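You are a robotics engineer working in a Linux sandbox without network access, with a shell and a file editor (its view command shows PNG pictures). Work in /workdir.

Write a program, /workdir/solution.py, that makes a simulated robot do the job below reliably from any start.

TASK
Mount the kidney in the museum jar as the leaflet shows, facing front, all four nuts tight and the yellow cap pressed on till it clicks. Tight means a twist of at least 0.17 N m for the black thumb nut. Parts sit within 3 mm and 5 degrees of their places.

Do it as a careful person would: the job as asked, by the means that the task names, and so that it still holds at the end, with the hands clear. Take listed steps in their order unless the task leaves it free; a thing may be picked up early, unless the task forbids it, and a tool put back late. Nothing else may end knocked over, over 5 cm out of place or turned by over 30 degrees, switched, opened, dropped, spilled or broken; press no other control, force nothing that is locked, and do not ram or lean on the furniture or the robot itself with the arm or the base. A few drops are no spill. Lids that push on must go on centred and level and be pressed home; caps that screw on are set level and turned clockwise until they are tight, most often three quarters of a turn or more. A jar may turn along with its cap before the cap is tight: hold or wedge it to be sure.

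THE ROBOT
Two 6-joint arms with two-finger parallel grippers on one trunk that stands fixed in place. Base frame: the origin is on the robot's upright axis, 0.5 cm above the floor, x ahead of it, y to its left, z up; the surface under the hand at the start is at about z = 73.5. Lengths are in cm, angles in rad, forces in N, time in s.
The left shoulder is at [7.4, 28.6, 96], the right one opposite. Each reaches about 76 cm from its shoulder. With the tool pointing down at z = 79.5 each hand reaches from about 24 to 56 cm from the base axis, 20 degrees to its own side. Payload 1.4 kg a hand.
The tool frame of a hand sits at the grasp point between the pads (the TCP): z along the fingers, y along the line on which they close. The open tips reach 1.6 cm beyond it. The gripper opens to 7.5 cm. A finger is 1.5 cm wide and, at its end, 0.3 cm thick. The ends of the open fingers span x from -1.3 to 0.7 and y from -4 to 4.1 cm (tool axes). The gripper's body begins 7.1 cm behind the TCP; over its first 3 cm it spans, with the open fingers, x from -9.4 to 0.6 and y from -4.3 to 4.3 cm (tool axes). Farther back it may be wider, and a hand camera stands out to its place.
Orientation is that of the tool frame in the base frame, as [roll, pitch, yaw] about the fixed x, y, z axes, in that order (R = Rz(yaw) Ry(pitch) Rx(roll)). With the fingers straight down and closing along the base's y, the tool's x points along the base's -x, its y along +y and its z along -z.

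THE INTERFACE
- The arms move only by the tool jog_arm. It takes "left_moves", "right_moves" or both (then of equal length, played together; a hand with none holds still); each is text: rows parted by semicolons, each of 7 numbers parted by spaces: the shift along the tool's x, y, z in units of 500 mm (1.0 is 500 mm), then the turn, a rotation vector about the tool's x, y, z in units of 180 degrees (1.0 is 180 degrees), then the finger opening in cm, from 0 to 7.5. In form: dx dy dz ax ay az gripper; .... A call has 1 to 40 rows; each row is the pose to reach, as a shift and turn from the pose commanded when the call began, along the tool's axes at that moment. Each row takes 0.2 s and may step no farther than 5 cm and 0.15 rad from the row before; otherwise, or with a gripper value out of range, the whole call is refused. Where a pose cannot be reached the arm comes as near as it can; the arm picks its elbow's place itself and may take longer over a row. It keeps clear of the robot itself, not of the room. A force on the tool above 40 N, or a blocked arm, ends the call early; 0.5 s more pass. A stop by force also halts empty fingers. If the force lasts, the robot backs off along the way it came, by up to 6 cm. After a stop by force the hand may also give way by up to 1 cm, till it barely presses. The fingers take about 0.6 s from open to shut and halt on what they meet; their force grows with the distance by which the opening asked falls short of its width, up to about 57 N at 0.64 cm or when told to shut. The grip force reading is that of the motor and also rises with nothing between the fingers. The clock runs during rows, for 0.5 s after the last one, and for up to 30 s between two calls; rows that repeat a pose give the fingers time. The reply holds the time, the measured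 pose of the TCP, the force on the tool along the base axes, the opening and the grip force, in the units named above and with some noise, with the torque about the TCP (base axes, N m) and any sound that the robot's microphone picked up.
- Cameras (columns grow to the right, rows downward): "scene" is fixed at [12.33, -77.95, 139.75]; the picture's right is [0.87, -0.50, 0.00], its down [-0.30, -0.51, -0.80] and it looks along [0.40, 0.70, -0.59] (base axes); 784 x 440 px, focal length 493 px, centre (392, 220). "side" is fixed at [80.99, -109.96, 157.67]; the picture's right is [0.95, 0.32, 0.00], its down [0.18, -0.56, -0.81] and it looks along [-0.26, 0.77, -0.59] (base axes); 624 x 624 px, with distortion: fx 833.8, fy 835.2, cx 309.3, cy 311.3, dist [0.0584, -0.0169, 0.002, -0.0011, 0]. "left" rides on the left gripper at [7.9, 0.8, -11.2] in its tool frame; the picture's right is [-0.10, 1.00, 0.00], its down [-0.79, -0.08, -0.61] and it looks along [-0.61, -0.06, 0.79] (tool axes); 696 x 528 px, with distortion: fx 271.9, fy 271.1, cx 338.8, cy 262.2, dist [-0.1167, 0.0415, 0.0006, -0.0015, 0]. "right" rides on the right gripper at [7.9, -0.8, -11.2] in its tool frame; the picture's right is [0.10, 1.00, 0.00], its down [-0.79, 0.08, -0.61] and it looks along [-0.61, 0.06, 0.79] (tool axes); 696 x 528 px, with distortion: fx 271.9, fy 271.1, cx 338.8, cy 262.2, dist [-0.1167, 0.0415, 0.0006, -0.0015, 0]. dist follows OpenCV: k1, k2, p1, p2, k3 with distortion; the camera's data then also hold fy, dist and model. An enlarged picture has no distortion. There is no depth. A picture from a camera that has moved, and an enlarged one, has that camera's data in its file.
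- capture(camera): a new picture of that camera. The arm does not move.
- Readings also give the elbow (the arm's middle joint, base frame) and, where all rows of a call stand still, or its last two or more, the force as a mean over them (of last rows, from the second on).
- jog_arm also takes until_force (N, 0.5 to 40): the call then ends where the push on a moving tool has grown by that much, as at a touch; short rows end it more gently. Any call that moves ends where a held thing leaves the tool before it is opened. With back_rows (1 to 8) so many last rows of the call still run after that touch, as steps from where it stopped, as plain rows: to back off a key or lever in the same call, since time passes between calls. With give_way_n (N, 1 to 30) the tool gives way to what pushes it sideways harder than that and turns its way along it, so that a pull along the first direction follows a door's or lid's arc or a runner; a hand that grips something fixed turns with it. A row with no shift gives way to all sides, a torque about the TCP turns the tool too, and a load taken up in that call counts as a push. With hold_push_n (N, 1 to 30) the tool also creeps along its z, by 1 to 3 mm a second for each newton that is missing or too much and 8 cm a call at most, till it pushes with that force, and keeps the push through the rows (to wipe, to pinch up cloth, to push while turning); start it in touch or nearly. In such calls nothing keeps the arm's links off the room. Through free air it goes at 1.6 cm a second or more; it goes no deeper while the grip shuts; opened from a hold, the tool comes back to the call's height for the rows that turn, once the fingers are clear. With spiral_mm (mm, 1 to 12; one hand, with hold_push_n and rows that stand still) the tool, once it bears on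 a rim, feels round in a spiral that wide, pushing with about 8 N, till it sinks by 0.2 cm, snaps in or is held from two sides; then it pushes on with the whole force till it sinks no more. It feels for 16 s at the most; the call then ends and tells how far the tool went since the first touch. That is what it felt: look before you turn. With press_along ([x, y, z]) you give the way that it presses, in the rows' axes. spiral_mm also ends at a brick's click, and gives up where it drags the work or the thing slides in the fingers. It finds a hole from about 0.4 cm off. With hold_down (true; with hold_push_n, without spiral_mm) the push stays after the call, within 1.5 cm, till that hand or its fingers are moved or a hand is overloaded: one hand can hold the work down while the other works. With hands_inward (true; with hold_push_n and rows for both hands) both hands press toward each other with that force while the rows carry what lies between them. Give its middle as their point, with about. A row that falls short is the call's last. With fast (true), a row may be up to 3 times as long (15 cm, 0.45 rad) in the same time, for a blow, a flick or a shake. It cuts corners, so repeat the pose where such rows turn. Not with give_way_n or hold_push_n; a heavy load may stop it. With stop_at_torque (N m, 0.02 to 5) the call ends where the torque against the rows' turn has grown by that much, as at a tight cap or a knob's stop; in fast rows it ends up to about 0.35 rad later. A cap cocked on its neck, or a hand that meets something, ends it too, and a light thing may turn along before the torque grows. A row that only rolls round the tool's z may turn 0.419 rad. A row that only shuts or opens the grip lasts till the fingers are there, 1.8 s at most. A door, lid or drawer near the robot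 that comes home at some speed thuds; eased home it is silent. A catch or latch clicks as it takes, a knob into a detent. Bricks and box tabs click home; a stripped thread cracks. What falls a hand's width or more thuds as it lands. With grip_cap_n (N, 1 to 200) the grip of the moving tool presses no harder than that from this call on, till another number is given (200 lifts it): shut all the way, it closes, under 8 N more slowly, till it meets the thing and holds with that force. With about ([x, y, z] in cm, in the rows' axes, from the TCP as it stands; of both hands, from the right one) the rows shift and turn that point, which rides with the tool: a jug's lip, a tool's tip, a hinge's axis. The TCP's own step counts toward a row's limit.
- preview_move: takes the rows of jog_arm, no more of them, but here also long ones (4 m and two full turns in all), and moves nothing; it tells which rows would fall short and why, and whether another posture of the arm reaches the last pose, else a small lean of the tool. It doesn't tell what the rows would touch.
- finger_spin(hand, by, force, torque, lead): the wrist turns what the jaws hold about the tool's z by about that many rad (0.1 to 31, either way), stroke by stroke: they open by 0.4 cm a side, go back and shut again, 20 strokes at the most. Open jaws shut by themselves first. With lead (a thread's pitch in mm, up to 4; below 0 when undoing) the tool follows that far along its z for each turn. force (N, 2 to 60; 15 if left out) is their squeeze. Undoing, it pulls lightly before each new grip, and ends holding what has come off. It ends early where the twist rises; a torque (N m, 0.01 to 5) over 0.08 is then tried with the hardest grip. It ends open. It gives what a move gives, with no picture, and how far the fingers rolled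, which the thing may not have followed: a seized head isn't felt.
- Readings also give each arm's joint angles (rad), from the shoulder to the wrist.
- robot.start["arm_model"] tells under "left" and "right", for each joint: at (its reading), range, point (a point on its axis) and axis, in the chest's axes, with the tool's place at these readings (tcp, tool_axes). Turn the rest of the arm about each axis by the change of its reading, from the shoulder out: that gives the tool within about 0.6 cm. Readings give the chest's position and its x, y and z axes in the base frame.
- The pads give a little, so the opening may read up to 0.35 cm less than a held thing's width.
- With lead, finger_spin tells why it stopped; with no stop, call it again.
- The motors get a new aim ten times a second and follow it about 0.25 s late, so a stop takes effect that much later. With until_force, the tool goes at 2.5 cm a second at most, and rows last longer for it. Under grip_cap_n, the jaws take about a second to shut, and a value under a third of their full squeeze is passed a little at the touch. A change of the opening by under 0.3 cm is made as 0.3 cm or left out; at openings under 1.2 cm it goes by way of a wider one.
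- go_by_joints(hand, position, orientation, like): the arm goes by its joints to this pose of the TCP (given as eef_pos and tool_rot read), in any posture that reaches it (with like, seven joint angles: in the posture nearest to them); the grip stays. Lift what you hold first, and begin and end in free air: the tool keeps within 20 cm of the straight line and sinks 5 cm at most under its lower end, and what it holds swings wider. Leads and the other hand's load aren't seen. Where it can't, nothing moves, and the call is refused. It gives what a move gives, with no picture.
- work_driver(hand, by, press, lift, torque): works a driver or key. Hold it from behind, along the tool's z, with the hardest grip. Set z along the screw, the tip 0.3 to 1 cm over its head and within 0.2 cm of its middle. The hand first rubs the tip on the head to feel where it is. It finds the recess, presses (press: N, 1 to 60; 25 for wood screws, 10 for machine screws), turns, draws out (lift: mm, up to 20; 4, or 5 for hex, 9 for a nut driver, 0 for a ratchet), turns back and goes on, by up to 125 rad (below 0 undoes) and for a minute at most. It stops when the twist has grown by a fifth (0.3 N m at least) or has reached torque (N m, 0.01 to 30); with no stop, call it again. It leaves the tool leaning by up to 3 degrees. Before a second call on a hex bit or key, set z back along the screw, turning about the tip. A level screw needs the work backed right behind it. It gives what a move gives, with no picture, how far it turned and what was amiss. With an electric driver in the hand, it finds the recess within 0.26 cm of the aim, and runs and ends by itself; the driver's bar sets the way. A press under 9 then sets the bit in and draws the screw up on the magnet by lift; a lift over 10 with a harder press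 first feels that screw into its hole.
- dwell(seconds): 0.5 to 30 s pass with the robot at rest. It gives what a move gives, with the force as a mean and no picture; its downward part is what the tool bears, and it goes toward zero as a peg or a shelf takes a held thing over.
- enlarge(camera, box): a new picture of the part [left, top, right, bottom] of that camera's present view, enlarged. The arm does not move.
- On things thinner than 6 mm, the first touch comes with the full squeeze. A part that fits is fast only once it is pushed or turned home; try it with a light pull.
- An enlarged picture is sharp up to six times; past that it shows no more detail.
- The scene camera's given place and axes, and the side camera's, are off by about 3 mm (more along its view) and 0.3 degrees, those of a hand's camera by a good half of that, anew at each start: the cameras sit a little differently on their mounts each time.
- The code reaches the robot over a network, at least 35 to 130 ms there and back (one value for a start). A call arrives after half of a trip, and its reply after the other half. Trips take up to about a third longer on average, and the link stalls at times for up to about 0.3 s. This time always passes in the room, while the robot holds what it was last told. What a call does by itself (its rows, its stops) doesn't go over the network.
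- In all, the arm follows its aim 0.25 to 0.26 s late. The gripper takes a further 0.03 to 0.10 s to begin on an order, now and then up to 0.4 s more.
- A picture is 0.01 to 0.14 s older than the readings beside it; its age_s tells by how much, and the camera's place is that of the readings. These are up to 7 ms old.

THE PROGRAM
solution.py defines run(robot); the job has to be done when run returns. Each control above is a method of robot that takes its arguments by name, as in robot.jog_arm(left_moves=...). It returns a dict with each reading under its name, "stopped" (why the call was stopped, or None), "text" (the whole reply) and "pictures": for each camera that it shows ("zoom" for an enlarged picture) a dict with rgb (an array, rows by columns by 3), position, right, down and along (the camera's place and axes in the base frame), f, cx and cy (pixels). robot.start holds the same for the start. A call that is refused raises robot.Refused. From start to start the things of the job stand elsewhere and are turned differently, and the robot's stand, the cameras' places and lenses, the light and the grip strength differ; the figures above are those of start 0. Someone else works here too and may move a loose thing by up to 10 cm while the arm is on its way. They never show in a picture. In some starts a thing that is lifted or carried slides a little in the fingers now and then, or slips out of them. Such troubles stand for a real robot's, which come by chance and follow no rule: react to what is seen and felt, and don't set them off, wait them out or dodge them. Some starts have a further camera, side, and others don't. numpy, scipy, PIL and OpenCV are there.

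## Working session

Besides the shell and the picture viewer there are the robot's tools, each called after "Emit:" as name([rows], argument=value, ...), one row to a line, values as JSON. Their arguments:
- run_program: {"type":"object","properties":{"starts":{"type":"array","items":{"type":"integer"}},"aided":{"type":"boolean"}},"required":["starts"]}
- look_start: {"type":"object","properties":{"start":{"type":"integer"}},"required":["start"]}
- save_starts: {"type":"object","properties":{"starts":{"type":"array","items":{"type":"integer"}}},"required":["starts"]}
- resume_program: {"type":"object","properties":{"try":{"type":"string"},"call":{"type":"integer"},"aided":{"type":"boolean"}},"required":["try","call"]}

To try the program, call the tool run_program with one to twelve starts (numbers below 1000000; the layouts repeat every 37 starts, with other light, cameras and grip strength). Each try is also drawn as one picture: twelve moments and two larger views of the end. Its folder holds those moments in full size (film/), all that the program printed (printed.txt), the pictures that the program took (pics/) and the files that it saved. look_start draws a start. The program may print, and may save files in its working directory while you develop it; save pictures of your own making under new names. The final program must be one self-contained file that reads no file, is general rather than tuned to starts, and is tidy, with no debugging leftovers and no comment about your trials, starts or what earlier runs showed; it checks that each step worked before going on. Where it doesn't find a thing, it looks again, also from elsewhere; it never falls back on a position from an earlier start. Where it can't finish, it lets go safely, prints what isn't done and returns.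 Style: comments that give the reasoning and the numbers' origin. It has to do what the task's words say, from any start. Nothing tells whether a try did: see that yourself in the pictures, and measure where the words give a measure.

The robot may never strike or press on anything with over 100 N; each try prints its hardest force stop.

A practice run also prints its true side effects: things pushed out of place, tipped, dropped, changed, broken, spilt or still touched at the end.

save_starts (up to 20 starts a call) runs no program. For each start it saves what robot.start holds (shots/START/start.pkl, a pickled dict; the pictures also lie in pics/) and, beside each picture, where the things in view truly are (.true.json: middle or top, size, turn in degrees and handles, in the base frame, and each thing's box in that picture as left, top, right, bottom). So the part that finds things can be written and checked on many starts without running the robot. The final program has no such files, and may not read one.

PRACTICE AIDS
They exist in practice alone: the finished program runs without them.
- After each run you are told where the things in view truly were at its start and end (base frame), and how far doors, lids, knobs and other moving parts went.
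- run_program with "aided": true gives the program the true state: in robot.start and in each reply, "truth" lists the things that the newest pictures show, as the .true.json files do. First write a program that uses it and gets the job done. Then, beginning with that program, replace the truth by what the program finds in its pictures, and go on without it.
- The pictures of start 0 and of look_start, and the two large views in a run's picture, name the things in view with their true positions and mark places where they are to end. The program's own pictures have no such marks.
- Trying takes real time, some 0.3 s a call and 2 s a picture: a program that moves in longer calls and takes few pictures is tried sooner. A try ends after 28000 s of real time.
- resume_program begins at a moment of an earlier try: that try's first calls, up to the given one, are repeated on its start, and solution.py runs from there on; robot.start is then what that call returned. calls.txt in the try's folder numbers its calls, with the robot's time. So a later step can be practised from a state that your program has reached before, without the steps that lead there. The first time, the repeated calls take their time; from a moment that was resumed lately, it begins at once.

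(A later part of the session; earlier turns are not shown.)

Emit:
run_program(starts=[1,3,5,7,9,11,13,15,17,19,21,23])

```text
start 1: the program ran to its end; ended at 223 s after 213 calls; force stops 0; side effects: none; picture: runs/073_start1/film.png
truly, at the start (base frame, cm): blue backing plate middle [60.4, 19.0, 80.7], turned -66.0 degrees; kidney mount middle [53.9, 16.1, 80.7], turned -66.0 degrees; red fibre gasket middle [38.1, 20.3, 75.9], turned -87.0 degrees; clear jar lid middle [65.1, -30.7, 75.8], turned 169.0 degrees; black thumb nut middle [34.9, -16.2, 75.0], turned 149.0 degrees; black thumb nut middle [40.0, -24.8, 75.0], turned -8.0 degrees; black thumb nut middle [47.5, -26.7, 75.0], turned -2.0 degrees; black thumb nut middle [43.7, -30.6, 75.0], turned -1.0 degrees; yellow filler cap middle [51.1, -34.7, 75.1], turned 16.0 degrees; gasket rest middle [38.1, 20.3, 75.0], turned -87.0 degrees; museum jar middle [53.6, -7.4, 82.7], turned -79.0 degrees; plate holder middle [57.1, 17.5, 76.0], turned -66.0 degrees
truly, at the end (base frame, cm): blue backing plate middle [55.6, -6.9, 82.1], turned -79.0 degrees; kidney mount middle [53.0, -7.4, 82.1], turned -79.0 degrees; red fibre gasket middle [38.1, 20.3, 75.9], turned -87.0 degrees; clear jar lid middle [65.1, -30.7, 75.8], turned 169.0 degrees; black thumb nut middle [34.9, -16.2, 75.0], turned 149.0 degrees; black thumb nut middle [40.0, -24.8, 75.0], turned -8.0 degrees; black thumb nut middle [47.5, -26.7, 75.0], turned -2.0 degrees; black thumb nut middle [43.7, -30.6, 75.0], turned -1.0 degrees; yellow filler cap middle [51.1, -34.7, 75.1], turned 16.0 degrees; museum jar middle [53.6, -7.4, 82.7], turned -79.0 degrees; plate holder middle [57.0, 17.5, 76.0], turned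 -66.0 degrees; gasket rest middle [38.1, 20.3, 75.0], turned -87.0 degrees; leaflet middle [93.0, -26.6, 87.6], turned -88.0 degrees
drop kidney mount 3 41
Mishap: test drop

start 3: the program ran to its end; ended at 305 s after 265 calls; force stops 0; side effects: none; picture: runs/073_start3/film.png
truly, at the start (base frame, cm): blue backing plate middle [68.9, 21.7, 81.2], turned -94.0 degrees; kidney mount middle [61.8, 22.2, 81.2], turned -94.0 degrees; red fibre gasket middle [35.8, 31.5, 76.4], turned -119.0 degrees; clear jar lid middle [59.5, -14.2, 76.2], turned -155.0 degrees; black thumb nut middle [39.4, -12.5, 75.5], turned 24.0 degrees; black thumb nut middle [35.1, -22.7, 75.5], turned 9.0 degrees; black thumb nut middle [35.5, -2.5, 75.5], turned -37.0 degrees; black thumb nut middle [31.9, -8.2, 75.5], turned -21.0 degrees; yellow filler cap middle [37.3, -33.1, 75.6], turned -45.0 degrees; museum jar middle [49.9, 5.3, 83.2], turned -82.0 degrees; gasket rest middle [35.8, 31.5, 75.5], turned -119.0 degrees
truly, at the end (base frame, cm): blue backing plate middle [51.9, 5.5, 82.6], turned -82.0 degrees; kidney mount middle [49.3, 5.1, 82.6], turned -82.0 degrees; red fibre gasket middle [35.8, 31.5, 76.4], turned -119.0 degrees; clear jar lid middle [59.5, -14.2, 76.2], turned -155.0 degrees; black thumb nut middle [39.4, -12.5, 75.5], turned 24.0 degrees; black thumb nut middle [35.1, -22.7, 75.5], turned 9.0 degrees; black thumb nut middle [35.5, -2.5, 75.5], turned -37.0 degrees; black thumb nut middle [31.9, -8.2, 75.5], turned -21.0 degrees; yellow filler cap middle [37.3, -33.1, 75.6], turned -45.0 degrees; plate holder middle [65.4, 22.0, 76.5], turned -93.0 degrees; museum jar middle [49.9, 5.3, 83.2], turned -82.0 degrees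; gasket rest middle [35.8, 31.5, 75.5], turned -119.0 degrees; leaflet middle [82.3, -10.7, 88.1], turned -75.0 degrees
drop kidney mount 2 39
Mishap: test drop

start 5: the program ran to its end; ended at 445 s after 351 calls; force stops 0; side effects: none; picture: runs/073_start5/film.png
truly, at the start (base frame, cm): blue backing plate middle [52.6, 28.0, 79.5], turned -52.0 degrees; kidney mount middle [47.0, 23.7, 79.5], turned -52.0 degrees; red fibre gasket middle [34.2, 19.4, 74.7], turned -72.0 degrees; clear jar lid middle [78.5, -15.4, 74.5], turned -133.0 degrees; black thumb nut middle [48.7, -4.5, 73.8], turned 68.0 degrees; black thumb nut middle [52.4, -25.2, 73.8], turned 125.0 degrees; black thumb nut middle [65.1, -8.8, 73.8], turned -33.0 degrees; black thumb nut middle [50.7, -19.2, 73.8], turned 12.0 degrees; yellow filler cap middle [57.9, -23.8, 73.9], turned -110.0 degrees; gasket rest middle [34.2, 19.4, 73.8], turned -72.0 degrees; plate holder middle [49.7, 25.8, 74.8], turned -52.0 degrees; museum jar middle [57.1, 3.3, 81.5], turned -60.0 degrees
truly, at the end (base frame, cm): blue backing plate middle [58.8, 4.3, 80.9], turned -60.0 degrees; kidney mount middle [56.5, 3.0, 80.9], turned -60.0 degrees; red fibre gasket middle [33.1, 18.8, 74.7], turned -104.0 degrees; clear jar lid middle [78.5, -15.4, 74.5], turned -133.0 degrees; black thumb nut middle [48.7, -4.5, 73.8], turned 68.0 degrees; black thumb nut middle [52.4, -25.2, 73.8], turned 125.0 degrees; black thumb nut middle [65.1, -8.8, 73.8], turned -33.0 degrees; black thumb nut middle [50.7, -19.2, 73.8], turned 12.0 degrees; yellow filler cap middle [57.9, -23.8, 73.9], turned -110.0 degrees; museum jar middle [57.1, 3.3, 81.5], turned -60.0 degrees; plate holder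 middle [49.7, 25.8, 74.8], turned -52.0 degrees; gasket rest middle [34.2, 19.4, 73.8], turned -72.0 degrees; leaflet middle [94.0, 8.8, 86.4], turned -56.0 degrees
drop kidney mount 20 39
Mishap: test drop

start 7: the program ran to its end; ended at 313 s after 291 calls; force stops 0; side effects: none; picture: runs/073_start7/film.png
truly, at the start (base frame, cm): blue backing plate middle [66.4, 21.6, 80.1], turned -81.0 degrees; kidney mount middle [59.4, 20.4, 80.1], turned -81.0 degrees; red fibre gasket middle [39.4, 30.3, 75.3], turned -111.0 degrees; clear jar lid middle [55.4, -32.8, 75.1], turned 145.0 degrees; black thumb nut middle [35.3, -14.9, 74.4], turned 17.0 degrees; black thumb nut middle [31.0, -8.3, 74.4], turned 56.0 degrees; black thumb nut middle [42.0, -13.4, 74.4], turned 124.0 degrees; black thumb nut middle [30.3, -16.2, 74.4], turned -31.0 degrees; yellow filler cap middle [41.9, -23.2, 74.5], turned -16.0 degrees; museum jar middle [49.7, 1.4, 82.1], turned -92.0 degrees; gasket rest middle [39.4, 30.3, 74.4], turned -111.0 degrees; plate holder middle [62.9, 21.0, 75.4], turned -81.0 degrees
truly, at the end (base frame, cm): blue backing plate middle [51.6, 1.2, 81.5], turned -92.0 degrees; kidney mount middle [32.0, 15.8, 74.9], turned 66.0 degrees; red fibre gasket middle [39.4, 32.1, 75.3], turned -106.0 degrees; clear jar lid middle [55.4, -32.8, 75.1], turned 145.0 degrees; black thumb nut middle [35.3, -14.9, 74.4], turned 17.0 degrees; black thumb nut middle [31.0, -8.3, 74.4], turned 56.0 degrees; black thumb nut middle [42.0, -13.4, 74.4], turned 124.0 degrees; black thumb nut middle [30.3, -16.2, 74.4], turned -31.0 degrees; yellow filler cap middle [41.9, -23.2, 74.5], turned -16.0 degrees; gasket rest middle [39.4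, 30.3, 74.4], turned -111.0 degrees; museum jar middle [49.7, 1.4, 82.1], turned -92.0 degrees
drop kidney mount 36 46
Mishap: test drop
Mishap: the fingers can't get at the kidney mount
Mishap: the fingers can't get at the kidney mount
Mishap: the fingers can't get at the kidney mount
Mishap: the fingers can't get at the kidney mount
FAILED the kidney mount in the front groove

start 9: the program ran to its end; ended at 346 s after 279 calls; force stops 0; side effects: none; picture: runs/073_start9/film.png
truly, at the start (base frame, cm): blue backing plate middle [66.2, 25.8, 79.9], turned -106.0 degrees; kidney mount middle [59.4, 27.8, 79.8], turned -106.0 degrees; red fibre gasket middle [45.4, 21.9, 75.1], turned -89.0 degrees; clear jar lid middle [72.2, -23.7, 74.9], turned -25.0 degrees; black thumb nut middle [47.0, -9.6, 74.2], turned -18.0 degrees; black thumb nut middle [45.9, -20.4, 74.2], turned 8.0 degrees; black thumb nut middle [47.8, -4.3, 74.2], turned -2.0 degrees; black thumb nut middle [54.5, -22.4, 74.2], turned 39.0 degrees; yellow filler cap middle [51.4, -36.2, 74.3], turned 114.0 degrees; gasket rest middle [45.4, 21.9, 74.2], turned -89.0 degrees; museum jar middle [59.9, 2.2, 81.8], turned -88.0 degrees; plate holder middle [62.7, 26.8, 75.2], turned -106.0 degrees
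truly, at the end (base frame, cm): blue backing plate middle [61.9, 2.4, 81.3], turned -88.0 degrees; kidney mount middle [62.4, 2.7, 90.0], turned -130.0 degrees; red fibre gasket middle [45.4, 21.9, 75.1], turned -89.0 degrees; clear jar lid middle [72.2, -23.7, 74.9], turned -25.0 degrees; black thumb nut middle [47.0, -9.6, 74.2], turned -18.0 degrees; black thumb nut middle [45.9, -20.4, 74.2], turned 8.0 degrees; black thumb nut middle [47.8, -4.3, 74.2], turned -2.0 degrees; black thumb nut middle [54.5, -22.4, 74.2], turned 39.0 degrees; yellow filler cap middle [51.4, -36.2, 74.3], turned 114.0 degrees; museum jar middle [59.9, 2.2, 81.8], turned -88.0 degrees; gasket rest middle [45.4, 21.9, 74.2], turned -89.0 degrees; plate holder middle [64.7, 27.9, 75.2], turned -52.0 degrees; leaflet middle [98.6, -14.6, 86.7], turned -97.0 degrees
drop kidney mount 56 55
Mishap: test drop
Mishap: I don't see the kidney mount where it should be
Mishap: I don't see the kidney mount where it should be
Mishap: I don't see the kidney mount where it should be
Mishap: I don't see the kidney mount where it should be
FAILED the kidney mount in the front groove

start 11: the program ran to its end; ended at 426 s after 381 calls; force stops 0; side effects: jar mount on the floor; picture: runs/073_start11/film.png
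truly, at the start (base frame, cm): blue backing plate middle [56.8, 16.5, 80.8], turned -93.0 degrees; kidney mount middle [49.8, 16.8, 80.8], turned -93.0 degrees; red fibre gasket middle [38.1, 13.2, 76.0], turned -96.0 degrees; clear jar lid middle [51.5, -31.5, 75.9], turned 99.0 degrees; black thumb nut middle [28.8, -23.3, 75.1], turned 23.0 degrees; black thumb nut middle [34.0, -35.2, 75.1], turned 0.0 degrees; black thumb nut middle [34.6, -25.3, 75.1], turned 77.0 degrees; black thumb nut middle [38.0, -30.5, 75.1], turned -30.0 degrees; yellow filler cap middle [42.4, -44.3, 75.2], turned 134.0 degrees; gasket rest middle [38.1, 13.2, 75.1], turned -96.0 degrees; museum jar middle [48.2, -7.5, 82.8], turned -96.0 degrees; plate holder middle [53.3, 16.7, 76.1], turned -93.0 degrees
truly, at the end (base frame, cm): blue backing plate middle [50.1, -7.8, 82.2], turned -96.0 degrees; kidney mount middle [-93.4, 90.2, 1.4], turned 0.0 degrees; red fibre gasket middle [38.1, 13.2, 76.0], turned -96.0 degrees; clear jar lid middle [51.5, -31.5, 75.9], turned 99.0 degrees; black thumb nut middle [28.8, -23.3, 75.1], turned 23.0 degrees; black thumb nut middle [34.0, -35.2, 75.1], turned 0.0 degrees; black thumb nut middle [34.6, -25.3, 75.1], turned 77.0 degrees; black thumb nut middle [38.0, -30.5, 75.1], turned -30.0 degrees; yellow filler cap middle [42.4, -44.3, 75.2], turned 134.0 degrees; plate holder middle [53.2, 16.7, 76.1], turned -92.0 degrees; gasket rest middle [38.1, 13.2, 75.1], turned -96.0 degrees; museum jar middle [48.2, -7.5, 82.8], turned -96.0 degrees
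drop kidney mount 60 99
Mishap: test drop
Mishap: the fingers shut to 0.00 cm on the kidney mount
Mishap: the fingers shut to 0.00 cm on the kidney mount
Mishap: I don't see the kidney mount where it should be
Mishap: the fingers shut to 0.00 cm on the kidney mount
FAILED the kidney mount in the front groove

start 13: the program ran to its end; ended at 187 s after 198 calls; force stops 0; side effects: none; picture: runs/073_start13/film.png
truly, at the start (base frame, cm): blue backing plate middle [62.9, 24.6, 80.3], turned -63.0 degrees; kidney mount middle [56.6, 21.3, 80.3], turned -63.0 degrees; red fibre gasket middle [38.3, 27.5, 75.5], turned -55.0 degrees; clear jar lid middle [61.8, -32.4, 75.3], turned -66.0 degrees; black thumb nut middle [50.7, -12.2, 74.6], turned 3.0 degrees; black thumb nut middle [35.0, -18.9, 74.6], turned -140.0 degrees; black thumb nut middle [55.2, -16.5, 74.6], turned 10.0 degrees; black thumb nut middle [51.0, -20.7, 74.6], turned 115.0 degrees; yellow filler cap middle [49.0, -33.7, 74.7], turned -30.0 degrees; gasket rest middle [38.3, 27.5, 74.6], turned -55.0 degrees; museum jar middle [51.3, 0.1, 82.3], turned -83.0 degrees; plate holder middle [59.7, 22.9, 75.6], turned -63.0 degrees
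truly, at the end (base frame, cm): blue backing plate middle [47.2, 36.0, 74.2], turned 111.0 degrees; kidney mount middle [56.6, 21.3, 80.3], turned -63.0 degrees; red fibre gasket middle [37.0, 26.8, 75.5], turned -52.0 degrees; clear jar lid middle [61.8, -32.4, 75.3], turned -66.0 degrees; black thumb nut middle [50.7, -12.2, 74.6], turned 3.0 degrees; black thumb nut middle [35.0, -18.9, 74.6], turned -140.0 degrees; black thumb nut middle [55.2, -16.5, 74.6], turned 10.0 degrees; black thumb nut middle [51.0, -20.7, 74.6], turned 115.0 degrees; yellow filler cap middle [49.0, -33.7, 74.7], turned -30.0 degrees; gasket rest middle [37.5, 26.7, 74.6], turned -49.0 degrees
drop blue plate 17 44
Mishap: test drop
Mishap: the fingers can't get at the blue plate
Mishap: the fingers can't get at the blue plate
Mishap: the fingers can't get at the blue plate
Mishap: the fingers can't get at the blue plate
FAILED the blue plate in the rear groove

start 15: the program ran to its end; ended at 370 s after 303 calls; force stops 0; side effects: none; picture: runs/073_start15/film.png
truly, at the start (base frame, cm): blue backing plate middle [75.7, 19.1, 81.1], turned -74.0 degrees; kidney mount middle [68.9, 17.2, 81.0], turned -74.0 degrees; red fibre gasket middle [51.7, 24.3, 76.3], turned -101.0 degrees; clear jar lid middle [58.5, -29.7, 76.1], turned 81.0 degrees; black thumb nut middle [50.5, -20.9, 75.4], turned -17.0 degrees; black thumb nut middle [40.0, -9.7, 75.4], turned -46.0 degrees; black thumb nut middle [44.2, -15.4, 75.4], turned -179.0 degrees; black thumb nut middle [42.1, -28.1, 75.4], turned 104.0 degrees; yellow filler cap middle [47.7, -28.9, 75.5], turned 136.0 degrees; molar tooth middle [50.6, -62.7, 78.0], turned -103.0 degrees; incisor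 tooth middle [49.3, -68.4, 78.3], turned -103.0 degrees; premolar tooth middle [48.0, -74.0, 78.1], turned -103.0 degrees; gasket rest middle [51.7, 24.3, 75.4], turned -101.0 degrees; canine tooth middle [57.1, -64.2, 78.5], turned -103.0 degrees; tooth holder middle [51.9, -71.9, 76.5], turned -103.0 degrees; molar tooth middle [55.8, -69.8, 78.0], turned -103.0 degrees
truly, at the end (base frame, cm): blue backing plate middle [59.0, -3.8, 82.5], turned -84.0 degrees; kidney mount middle [59.1, -3.8, 91.1], turned -125.0 degrees; red fibre gasket middle [51.7, 24.3, 76.3], turned -101.0 degrees; clear jar lid middle [58.5, -29.7, 76.1], turned 81.0 degrees; black thumb nut middle [50.5, -20.9, 75.4], turned -17.0 degrees; black thumb nut middle [40.0, -9.7, 75.4], turned -46.0 degrees; black thumb nut middle [44.2, -15.4, 75.4], turned -179.0 degrees; black thumb nut middle [42.1, -28.1, 75.4], turned 104.0 degrees; yellow filler cap middle [47.7, -28.9, 75.5], turned 136.0 degrees; museum jar middle [56.9, -3.9, 83.0], turned -84.0 degrees; plate holder middle [71.9, 17.6, 76.4], turned -51.0 degrees; gasket rest middle [51.7, 24.3, 75.4], turned -101.0 degrees; leaflet middle [90.1, -27.0, 87.9], turned -111.0 degrees
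drop kidney mount 43 43
Mishap: test drop
Mishap: I don't see the kidney mount where it should be
Mishap: I don't see the kidney mount where it should be
Mishap: I don't see the kidney mount where it should be
Mishap: I don't see the kidney mount where it should be
FAILED the kidney mount in the front groove

start 17: the program ran to its end; ended at 503 s after 442 calls; force stops 0; side effects: jar mount on the floor; picture: runs/073_start17/film.png
truly, at the start (base frame, cm): blue backing plate middle [66.9, 23.0, 80.6], turned -105.0 degrees; kidney mount middle [60.1, 24.7, 80.6], turned -105.0 degrees; red fibre gasket middle [37.3, 25.6, 75.8], turned -87.0 degrees; clear jar lid middle [67.8, -24.1, 75.6], turned -80.0 degrees; black thumb nut middle [33.9, -16.2, 74.9], turned -3.0 degrees; black thumb nut middle [38.7, -23.1, 74.9], turned -123.0 degrees; black thumb nut middle [34.1, -3.6, 74.9], turned 28.0 degrees; black thumb nut middle [33.3, -10.6, 74.9], turned -27.0 degrees; yellow filler cap middle [41.3, -30.4, 75.0], turned 134.0 degrees; gasket rest middle [37.3, 25.6, 74.9], turned -87.0 degrees; museum jar middle [51.2, 2.0, 82.5], turned -85.0 degrees
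truly, at the end (base frame, cm): blue backing plate middle [53.1, 2.2, 82.0], turned -85.0 degrees; kidney mount middle [26.2, 48.8, 1.3], turned 91.0 degrees; red fibre gasket middle [37.0, 28.7, 75.8], turned -85.0 degrees; clear jar lid middle [67.8, -24.1, 75.6], turned -80.0 degrees; black thumb nut middle [33.9, -16.2, 74.9], turned -3.0 degrees; black thumb nut middle [38.7, -23.1, 74.9], turned -123.0 degrees; black thumb nut middle [34.1, -3.6, 74.9], turned 28.0 degrees; black thumb nut middle [33.3, -10.6, 74.9], turned -27.0 degrees; yellow filler cap middle [41.3, -30.4, 75.0], turned 134.0 degrees; gasket rest middle [37.3, 25.6, 74.9], turned -87.0 degrees; molar tooth middle [61.7, -56.6, 77.5], turned -85.0 degrees; incisor tooth middle [62.2, -62.4, 77.8], turned -85.0 degrees
drop kidney mount 20 41
Mishap: test drop
Mishap: the fingers shut to 0.00 cm on the kidney mount
Mishap: I can't find the kidney mount
Mishap: I can't find the kidney mount
Mishap: I can't find the kidney mount
FAILED the kidney mount in the front groove

start 19: the program ran to its end; ended at 369 s after 307 calls; force stops 0; side effects: none; picture: runs/073_start19/film.png
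truly, at the start (base frame, cm): blue backing plate middle [62.5, 22.5, 80.8], turned -121.0 degrees; kidney mount middle [56.4, 26.1, 80.7], turned -121.0 degrees; red fibre gasket middle [41.8, 29.9, 76.0], turned -87.0 degrees; clear jar lid middle [50.5, -28.2, 75.8], turned 55.0 degrees; black thumb nut middle [33.9, -4.6, 75.1], turned -24.0 degrees; black thumb nut middle [47.6, -11.8, 75.1], turned -36.0 degrees; black thumb nut middle [38.4, -10.8, 75.1], turned 18.0 degrees; black thumb nut middle [32.0, -13.4, 75.1], turned 7.0 degrees; yellow filler cap middle [38.2, -17.7, 75.2], turned 24.0 degrees; molar tooth middle [49.4, -54.8, 77.7], turned -96.0 degrees; incisor tooth middle [48.8, -60.5, 78.0], turned -96.0 degrees; gasket rest middle [41.8, 29.9, 75.1], turned -87.0 degrees; premolar tooth middle [48.2, -66.3, 77.8], turned -96.0 degrees; canine tooth middle [55.9, -55.4, 78.2], turned -96.0 degrees; molar tooth middle [55.4, -61.2, 77.7], turned -96.0 degrees; tooth holder middle [51.8, -63.8, 76.2], turned -96.0 degrees
truly, at the end (base frame, cm): blue backing plate middle [51.6, 4.6, 82.2], turned -96.0 degrees; kidney mount middle [49.0, 4.9, 82.2], turned -96.0 degrees; red fibre gasket middle [41.8, 29.9, 76.0], turned -87.0 degrees; clear jar lid middle [50.5, -28.2, 75.8], turned 55.0 degrees; black thumb nut middle [33.9, -4.6, 75.1], turned -24.0 degrees; black thumb nut middle [47.6, -11.8, 75.1], turned -36.0 degrees; black thumb nut middle [38.4, -10.8, 75.1], turned 18.0 degrees; black thumb nut middle [32.0, -13.4, 75.1], turned 7.0 degrees; yellow filler cap middle [38.2, -17.7, 75.2], turned 24.0 degrees; plate holder middle [59.4, 24.3, 76.1], turned -120.0 degrees; gasket rest middle [41.8, 29.9, 75.1], turned -87.0 degrees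; museum jar middle [49.6, 4.8, 82.7], turned -96.0 degrees
drop kidney mount 35 38
Mishap: test drop

start 21: the program ran to its end; ended at 403 s after 359 calls; force stops 0; side effects: none; picture: runs/073_start21/film.png
truly, at the start (base frame, cm): blue backing plate middle [60.5, 16.8, 80.8], turned -110.0 degrees; kidney mount middle [53.9, 19.2, 80.8], turned -110.0 degrees; red fibre gasket middle [39.5, 17.6, 76.0], turned -67.0 degrees; clear jar lid middle [59.6, -32.0, 75.8], turned 46.0 degrees; black thumb nut middle [52.2, -18.5, 75.1], turned -1.0 degrees; black thumb nut middle [37.7, -28.7, 75.1], turned 17.0 degrees; black thumb nut middle [42.0, -13.8, 75.1], turned 31.0 degrees; black thumb nut middle [35.4, -19.9, 75.1], turned 14.0 degrees; yellow filler cap middle [46.0, -37.9, 75.2], turned -43.0 degrees; gasket rest middle [39.5, 17.6, 75.1], turned -67.0 degrees; museum jar middle [54.1, -3.3, 82.8], turned -86.0 degrees; plate holder middle [57.1, 18.0, 76.1], turned -110.0 degrees
truly, at the end (base frame, cm): blue backing plate middle [56.1, -3.2, 82.2], turned -86.0 degrees; kidney mount middle [53.5, -3.2, 82.2], turned -86.0 degrees; red fibre gasket middle [39.5, 17.6, 76.0], turned -67.0 degrees; clear jar lid middle [59.6, -32.0, 75.8], turned 46.0 degrees; black thumb nut middle [52.2, -18.5, 75.1], turned -1.0 degrees; black thumb nut middle [37.7, -28.7, 75.1], turned 17.0 degrees; black thumb nut middle [42.0, -13.8, 75.1], turned 31.0 degrees; black thumb nut middle [35.4, -19.9, 75.1], turned 14.0 degrees; yellow filler cap middle [46.0, -37.9, 75.2], turned -43.0 degrees; plate holder middle [57.5, 18.5, 76.1], turned -111.0 degrees; gasket rest middle [39.5, 17.6, 75.1], turned -67.0 degrees; museum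 jar middle [54.1, -3.3, 82.8], turned -86.0 degrees
drop blue plate 40 46
Mishap: test drop

start 23: the program ran to its end; ended at 418 s after 374 calls; force stops 0; side effects: none; picture: runs/073_start23/film.png
truly, at the start (base frame, cm): blue backing plate middle [70.4, 12.3, 79.4], turned -79.0 degrees; kidney mount middle [63.4, 10.9, 79.4], turned -79.0 degrees; red fibre gasket middle [41.8, 16.8, 74.6], turned -87.0 degrees; clear jar lid middle [70.5, -9.5, 74.4], turned 175.0 degrees; black thumb nut middle [33.1, -24.6, 73.7], turned -29.0 degrees; black thumb nut middle [39.9, -36.8, 73.7], turned -15.0 degrees; black thumb nut middle [39.4, -18.7, 73.7], turned 3.0 degrees; black thumb nut middle [54.0, -25.0, 73.7], turned -49.0 degrees; yellow filler cap middle [34.5, -45.8, 73.8], turned -17.0 degrees; museum jar middle [53.3, -11.0, 81.4], turned -96.0 degrees; gasket rest middle [41.8, 16.8, 73.7], turned -87.0 degrees
truly, at the end (base frame, cm): blue backing plate middle [55.3, -11.3, 80.8], turned -96.0 degrees; kidney mount middle [52.7, -11.0, 80.8], turned -97.0 degrees; red fibre gasket middle [41.8, 16.8, 74.6], turned -87.0 degrees; clear jar lid middle [70.5, -9.5, 74.4], turned 175.0 degrees; black thumb nut middle [33.1, -24.6, 73.7], turned -29.0 degrees; black thumb nut middle [39.9, -36.8, 73.7], turned -15.0 degrees; black thumb nut middle [39.4, -18.7, 73.7], turned 3.0 degrees; black thumb nut middle [54.0, -25.0, 73.7], turned -49.0 degrees; yellow filler cap middle [34.5, -45.8, 73.8], turned -17.0 degrees; museum jar middle [53.3, -11.0, 81.4], turned -96.0 degrees; plate holder middle [64.9, 11.3, 74.7], turned -67.0 degrees; gasket rest middle [41.8, 16.8, 73.7], turned -87.0 degrees; leaflet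 middle [90.5, -30.0, 86.3], turned -92.0 degrees
Mishap: the left arm stopped in row 6 (left hand): the held thing left the tool; the commanded pose is now the measured one
drop blue plate 9 45
Mishap: test drop
```

```bash
cd /workdir; for s in 1 3 5 7 9 11 13 15 17 19 21 23; do echo == $s; ./L 073.$s 'TROUBLE test' 'guess|lower' 175 | grep -E -B1 "regrip|TROUBLE|in hand" | grep -v '^--\|test drop\|heard' | sed -E 's/left \([-0-9. ]+\| [-0-9. ]+\)/L/; s/right \([-0-9. ]+\| [-0-9. ]+\)/R/' | head -$([ $s = 11 ] && echo 14 || echo 6); done
```

```text
== 1
== 3
== 5
[167 381s] o026 11.1s l:0.79 r:0.80 s:0.56 kidney (46.36 16.16 1.67 | 89.0 13.6 -42.0) d0.03
[167 392s] regrip 1.15 R (-5.17 0.00 1.34 | 180.0 -45.0 -0.0) (0.00 -0.28 0.04 | -16.0 0.0 0.0) 1.7 False 1574
[202 452s] o030 6.8s r:0.63 s:0.60 kidney (2.84 -0.03 4.63 | -179.5 -42.9 -0.5) d0.14
[202 452s] in hand (-5.23 0.01 1.45 | 179.8 -42.9 -0.2)
[202 505s] regrip 1.51 L (4.55 0.00 -0.40 | 0.0 0.0 0.0) (0.00 0.00 0.00 | 0.0 0.0 0.0) 1.7 False 10869
[236 568s] o034 3.6s l:0.49 r:0.82 s:0.78 kidney (-4.75 -0.05 0.33 | 0.6 -0.5 0.6) d0.21
== 7
[192 394s] o031 2.4s l:0.80 r:0.74 s:0.66 kidney (37.62 13.43 0.16 | -90.1 0.1 66.2) d0.03
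[192 421s] TROUBLE the fingers can't get at the kidney mount
[225 484s] o040 0.6s l:0.79 r:0.73 s:0.66 kidney (37.68 13.36 0.21 | -90.2 0.1 66.1) d0.07
[225 499s] TROUBLE the fingers can't get at the kidney mount
[258 558s] o049 1.2s l:0.78 r:0.73 s:0.66 kidney (37.67 13.30 0.22 | -90.1 0.1 66.1) d0.01
[258 565s] TROUBLE the fingers can't get at the kidney mount
== 9
[192 433s] o029 12.2s l:0.77/0.13 r:0.69/0.47 s:0.79/0.06 jar (59.73 2.43 0.00 | 0.0 0.0 -87.5) d0.02; kidney (0.40 0.19 2.86 | -0.7 -0.8 -2.1) d0.05
[192 433s] TROUBLE I don't see the kidney mount where it should be
[221 517s] o035 14.9s l:0.74/0.02 r:0.69/0.45 s:0.74/0.21 jar (59.72 2.42 -0.00 | 0.0 0.0 -87.6) d0.01; kidney (0.32 0.25 2.82 | -0.4 -0.4 -1.8) d0.10
[221 517s] TROUBLE I don't see the kidney mount where it should be
[250 585s] o041 12.8s l:0.77/0.03 r:0.74/0.54 s:0.74/0.18 jar (59.72 2.42 -0.00 | 0.0 0.0 -87.6) d0.00; kidney (0.30 0.26 2.82 | -0.4 -0.4 -1.6) d0.12
[250 585s] TROUBLE I don't see the kidney mount where it should be
== 11
[197 430s] o027 10.1s l:0.78 r:0.51 s:-0.02 kidney (43.39 14.74 4.03 | -145.4 10.7 -84.7) d0.07
[197 431s] regrip 1.51 L (-4.45 0.00 -0.40 | 0.0 0.0 0.0) (0.00 0.00 0.00 | 0.0 0.0 0.0) 1.7 False 1548
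[215 468s] o030 5.9s l:0.62 r:0.59 s:0.05 kidney (43.58 14.80 3.72 | -147.1 5.9 -88.0) d0.09
[218 470s] TROUBLE the fingers shut to 0.00 cm on the kidney mount
[252 538s] o039 4.4s l:0.87 r:0.56 s:0.01 kidney (47.42 21.19 -1.95 | -72.9 -56.0 157.7) d0.07
[252 541s] regrip 1.50 L (5.34 -0.00 0.06 | 0.0 60.0 180.0) (0.00 0.00 0.00 | 0.0 0.0 0.0) 1.7 False 2360
[269 569s] o042 5.3s l:0.09 r:0.70 s:0.03 kidney (47.28 21.18 -1.77 | -72.4 -56.7 157.3) d0.06
[271 572s] TROUBLE the fingers shut to 0.00 cm on the kidney mount
[305 622s] o051 1.8s l:0.75 r:0.61 s:0.02 kidney (43.69 14.26 3.56 | -146.9 10.2 -85.5) d0.06
[305 622s] regrip 1.51 L (-4.45 0.00 -0.40 | 0.0 0.0 0.0) (0.00 0.00 0.00 | 0.0 0.0 0.0) 1.7 False 1542
[326 652s] o055 2.4s l:0.51 r:0.54 s:0.07 kidney (43.79 14.22 3.38 | -146.5 9.5 -85.8) d0.06
[326 652s] TROUBLE I don't see the kidney mount where it should be
[360 692s] o064 1.6s l:0.82 r:0.48 s:0.06 kidney (48.99 18.18 -4.68 | -33.6 -14.1 97.3) d0.05
[360 693s] regrip 1.27 L (5.39 -0.00 7.72 | 180.0 60.0 -0.0) (0.00 0.00 0.00 | 0.0 0.0 0.0) 1.7 False 1585
== 13
[99 208s] o021 1.1s l:0.83 r:0.71 s:0.90 blue p (51.43 38.30 -0.04 | 88.8 0.0 -67.7) d0.08
[99 222s] TROUBLE the fingers can't get at the blue plate
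[132 265s] o030 1.6s l:0.85 r:0.93 s:0.92 blue p (51.54 38.05 0.21 | -89.8 0.1 111.8) d0.02
[132 298s] TROUBLE the fingers can't get at the blue plate
[165 362s] o039 2.3s l:0.88 r:0.94 s:0.92 blue p (41.15 33.84 0.25 | 90.2 0.1 111.7) d0.02
[165 413s] TROUBLE the fingers can't get at the blue plate
== 15
[214 454s] o035 37.8s l:0.77/0.00 r:0.75/0.18 s:0.78/0.42 jar (56.99 -4.04 0.00 | 0.0 0.0 -83.8) d0.03; kidney (-0.07 0.41 2.67 | 0.4 0.2 0.9) d0.31
[214 454s] TROUBLE I don't see the kidney mount where it should be
[243 535s] o041 17.3s l:0.79/0.14 r:0.78/0.16 s:0.78/0.45 jar (56.97 -4.03 0.00 | 0.0 0.0 -83.8) d0.02; kidney (-0.34 0.40 2.55 | 0.4 0.0 0.7) d0.14
[243 535s] TROUBLE I don't see the kidney mount where it should be
[273 603s] o047 7.0s l:0.81/0.12 r:0.76/0.18 s:0.78/0.45 jar (56.96 -4.03 0.00 | 0.0 0.0 -83.8) d0.02; kidney (-0.34 0.40 2.56 | 0.4 -0.1 0.8) d0.11
[273 603s] TROUBLE I don't see the kidney mount where it should be
== 17
[196 410s] o032 12.1s l:0.70 r:0.47 s:0.01 kidney (66.37 -7.43 9.59 | -127.6 -6.8 -91.1) d0.05
[196 412s] regrip 1.51 R (4.96 -0.00 -0.29 | 0.0 30.0 180.0) (0.00 0.00 0.00 | 0.0 0.0 0.0) 1.7 False 1039
[211 439s] o035 3.0s r:0.46 l:0.70 kidney (66.43 -7.20 9.49 | -127.6 -6.4 -90.7) d0.07
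[214 441s] TROUBLE the fingers shut to 0.00 cm on the kidney mount
[291 607s] o064 0.8s l:0.04 kidney (50.69 7.72 16.13 | -117.5 6.6 16.3) d0.00
[291 607s] TROUBLE I can't find the kidney mount
== 19
[193 466s] o032 1.8s l:0.68 r:0.74 s:0.76 kidney (50.23 8.27 12.46 | 24.1 40.8 -79.2) d0.01
[193 467s] regrip 2.10 L (-5.25 0.00 11.06 | 180.0 69.0 180.0) (0.00 0.00 0.00 | 0.0 0.0 0.0) 1.7 True 1836
[222 494s] o036 1.8s l:0.83 r:0.73 s:0.75 kidney (8.57 0.02 8.80 | -179.7 -69.4 179.6) d0.14
[222 494s] in hand (-5.22 -0.02 11.12 | 179.9 69.4 179.8)
== 21
[132 273s] o026 0.3s l:0.94 r:0.90 s:0.86 blue p (54.88 -8.19 20.34 | -171.3 46.1 -81.9) d0.01
[132 274s] regrip 1.51 R (-4.55 0.00 -0.40 | 0.0 0.0 180.0) (0.00 0.00 0.00 | 0.0 0.0 0.0) 1.7 False 3083
[157 303s] o030 2.7s r:0.81 l:0.94 s:0.88 blue p (-4.35 -0.00 0.10 | -0.2 -0.1 -179.8) d0.36
[157 303s] in hand (-4.35 0.02 -0.09 | -0.2 -0.1 179.8)
[157 317s] regrip 2.10 L (2.39 0.00 11.16 | 180.0 63.0 180.0) (0.00 0.00 0.00 | 0.0 0.0 0.0) 1.7 True 29644
[184 382s] o034 11.3s l:0.54 r:0.83 s:0.95 blue p (11.14 -0.07 2.76 | -179.9 -63.3 179.8) d0.23
== 23
[183 383s] o035 3.1s l:0.87 r:0.60 s:0.93 blue p (75.25 -3.17 5.04 | 2.4 -84.6 -74.2) d0.02
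[183 386s] regrip 1.25 L (-4.71 0.00 -0.38 | 0.0 15.0 0.0) (0.00 -0.14 0.01 | -8.0 0.0 0.0) 1.7 False 372
[217 438s] o039 0.7s l:0.86 r:0.82 s:0.96 blue p (4.78 0.02 1.33 | 1.4 -15.9 -0.2) d0.42
[217 438s] in hand (-4.96 -0.04 0.03 | -1.4 15.9 -0.2)
[217 446s] regrip 2.10 R (-3.41 -0.00 11.21 | 180.0 60.0 -0.0) (0.00 0.00 0.00 | 0.0 0.0 0.0) 1.7 True 33567
[246 487s] o043 1.2s r:0.82 l:0.69 s:0.97 blue p (11.44 0.00 2.58 | -179.4 60.2 0.8) d0.08
```

```bash
cd /workdir && for s in 9 15 1 3; do ./L 073.$s 'TROUBLE test' 'guess|lower|heard' 175 | sed -n 2p; done; for r in 058.102 058.104 060.109 062.120 064.139; do ./L $r 'TROUBLE the left arm st' 'guess|lower|heard' 175 | sed -n 2p; done; sed -n '/^SHEET_CORNERS/,$p' p/3_vision.py; grep -n "^SEEN" p/*.py
```

```text
[164 316s] o023 1.4s r:0.81/0.68 jar (59.73 2.42 0.00 | 0.0 -0.0 -87.7) d0.02; kidney (0.23 0.36 2.60 | -1.1 -1.3 -0.9) d0.47
[186 317s] o029 2.7s r:0.28/0.77 jar (57.01 -4.05 0.00 | 0.0 0.0 -83.7) d0.07; kidney (-0.15 0.35 2.35 | -0.1 -0.3 -0.1) d0.21
[138 258s] o017 0.3s r:0.95 s:0.97 gasket (38.38 20.34 1.40 | 0.0 0.0 -87.2) d0.08
[165 347s] o024 2.7s r:0.98 s:0.98 gasket (36.07 31.31 1.40 | 0.0 0.0 -119.1) d0.02
[79 185s] o014 0.5s l:0.97 r:0.97 s:0.96 gasket (52.16 20.69 1.40 | 0.0 0.0 -126.9) d0.02
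[160 314s] o026 9.4s l:0.79/0.80 r:0.76/0.17 s:0.87/0.93 jar (51.04 -6.64 -0.00 | 0.0 -0.0 -88.7) d0.00; blue p (0.02 1.88 2.21 | -0.2 -0.4 0.3) d0.07
[192 359s] o024 2.5s l:-/0.73 r:0.80/0.64 s:0.87/0.71 holder (66.76 34.09 -0.00 | -0.0 -0.0 -45.3) d0.15; kidney (0.47 -2.43 0.71 | 1.2 -0.1 0.4) d0.48
[207 337s] o029 1.0s l:0.65/0.70 r:0.83/0.78 s:0.76/0.65 jar (59.43 2.09 0.00 | -0.0 0.0 -88.2) d0.06; kidney (-0.15 0.45 2.18 | 0.8 0.2 0.2) d0.18
[80 227s] o015 0.7s l:0.97 r:0.97 s:0.97 gasket (52.47 20.88 1.40 | 0.0 0.0 -126.5) d0.01
SHEET_CORNERS = grid(both(5.1), [0], (0, SHEET_HEIGHT))[[0, 1, 3, 2]]
SHEET_RIM = np.linspace(SHEET_CORNERS, np.roll(SHEET_CORNERS, 1, 0), 9, axis=1)[:, 1:-1].reshape(-1, 3)

# For each sheet: points that show its colour, and points just beside those.
MARKS = {"blue plate": (grid(np.linspace(-4.5, 4.5, 5), [0], np.linspace(0.6, 10.6, 5)),
                        SHEET_RIM * 1.14 - [0, 0, 0.8]),
         "kidney mount": (np.vstack([grid((-2.2, -1.1), [-1], np.linspace(3, 8.2, 5)), grid((-1, 0), [-1], (2, 9.2)),
                                     grid((1, 2, 3), [-0.8], [6.8])]),
                          np.vstack([grid([-3.8], [-1], (3, 5.6, 8.2)), grid((-2, 0, 1.8), [-1], (0.3, 10.9)),
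                                     grid((1.8, 2.8), [-1], (2, 4.4, 9.2))]))}


def tint(view, sheet, gasket):
    """How much each pixel has of the plate's blue or the kidney's red, which is but a faint pink through
    its glass. The gasket has the same hue."""
    picture = cv2.GaussianBlur(view.smooth + 8, (0, 0), 1.2)
    picture /= np.median(picture, (0, 1))
    red, green, blue = np.moveaxis(picture, 2, 0) / picture.mean(2)
    if sheet.name == "blue plate":
        return ramp(blue - red, 0.08, 0.25)
    outline = view.project(apply(gasket.pose, grid(both(8.6), both(5.7), (0, GASKET_THICKNESS)))).clip(-9999, 9999)
    pink = ramp(red - 2 * green + blue, 0.005, 0.04) * ramp(red - blue, 0.03, 0.08)
    return cv2.fillConvexPoly(pink, cv2.convexHull(outline.astype(np.int32)), 0)


def sheet_guesses(views, sheet, places, gasket):
    """Likely poses of a sheet, best first. Its colour, seen in all views, tells at which of some places it is.
    Of many turns there, those that best lay its marks on the colour and its rim on edges are bettered at random."""
    inside, outside = MARKS[sheet.name]
    middle, random = inside.mean(0), sheet.belief.random
    layers = [np.dstack([tint(view, sheet, gasket), edges.real, edges.imag])
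              for view, edges in ((view, edges_of(view.smooth + 8)) for view in views)]

    def blurred(cm):
        sizes = [cm * view.f / norm(places.mean(0) - view.camera.pose[:3, 3]) for view in views]
        return [cv2.GaussianBlur(layer, (0, 0), size) * np.float32([1, size / 2, size / 2])
                for layer, size in zip(layers, sizes)]

    def merit(poses, pictures):
        total = 0
        for view, picture in zip(views, pictures):
            within, beside, rim = (view.project(apply(poses, points - middle)) for points in (inside, outside, SHEET_RIM))
            sides = unit(np.gradient(rim.reshape(len(poses), 4, -1, 2), axis=2)) @ [1, -1j]
            along = ((sample(picture, rim) @ [0, 1, 1j]).reshape(sides.shape) / sides ** 2).real.clip(0, 1)
            total += sample(picture, within)[..., 0].mean(1) - sample(picture, beside)[..., 0].mean(1) + along.mean((1, 2))
        return total

    pictures = blurred(1.2)
    place = places[sum(sample(p, view.project(places[None]))[0, :, 0] for view, p in zip(views, pictures)).argmax()]
    poses = nudge(shift(*place), np.c_[np.zeros((6000, 3)), Rotation.random(6000, random).as_rotvec()])
    poses = poses[np.argsort(-merit(poses, blurred(0.8)))[:200:3]]
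    for cm in np.geomspace(0.8, 0.15, 9):
        steps = random.normal(size=(len(poses), 60, 6)) * cm * np.repeat([0.8, 0.2], 3) * np.linspace(0, 1.5, 60)[:, None]
        tries = nudge(np.repeat(poses, 60, 0), steps.reshape(-1, 6))
        merits = merit(tries, blurred(cm)).reshape(-1, 60)
        poses = tries[merits.argmax(1) + 60 * np.arange(len(poses))]
    order = np.argsort(-merits.max(1))
    poses = poses[order] @ shift(*-middle)
    corners = apply(poses, SHEET_CORNERS)
    again = np.tril(norm(corners[:, None] - corners).max(-1) < 1.2, -1).any(1)
    log('merits', merits.max(1)[order][~again][:6])
    return poses[~again]


p/3_vision.py:7:SEEN = 0.42        # an outline counts as found from this fit on: wrong places give up to 0.35, right ones 0.6 and more
```

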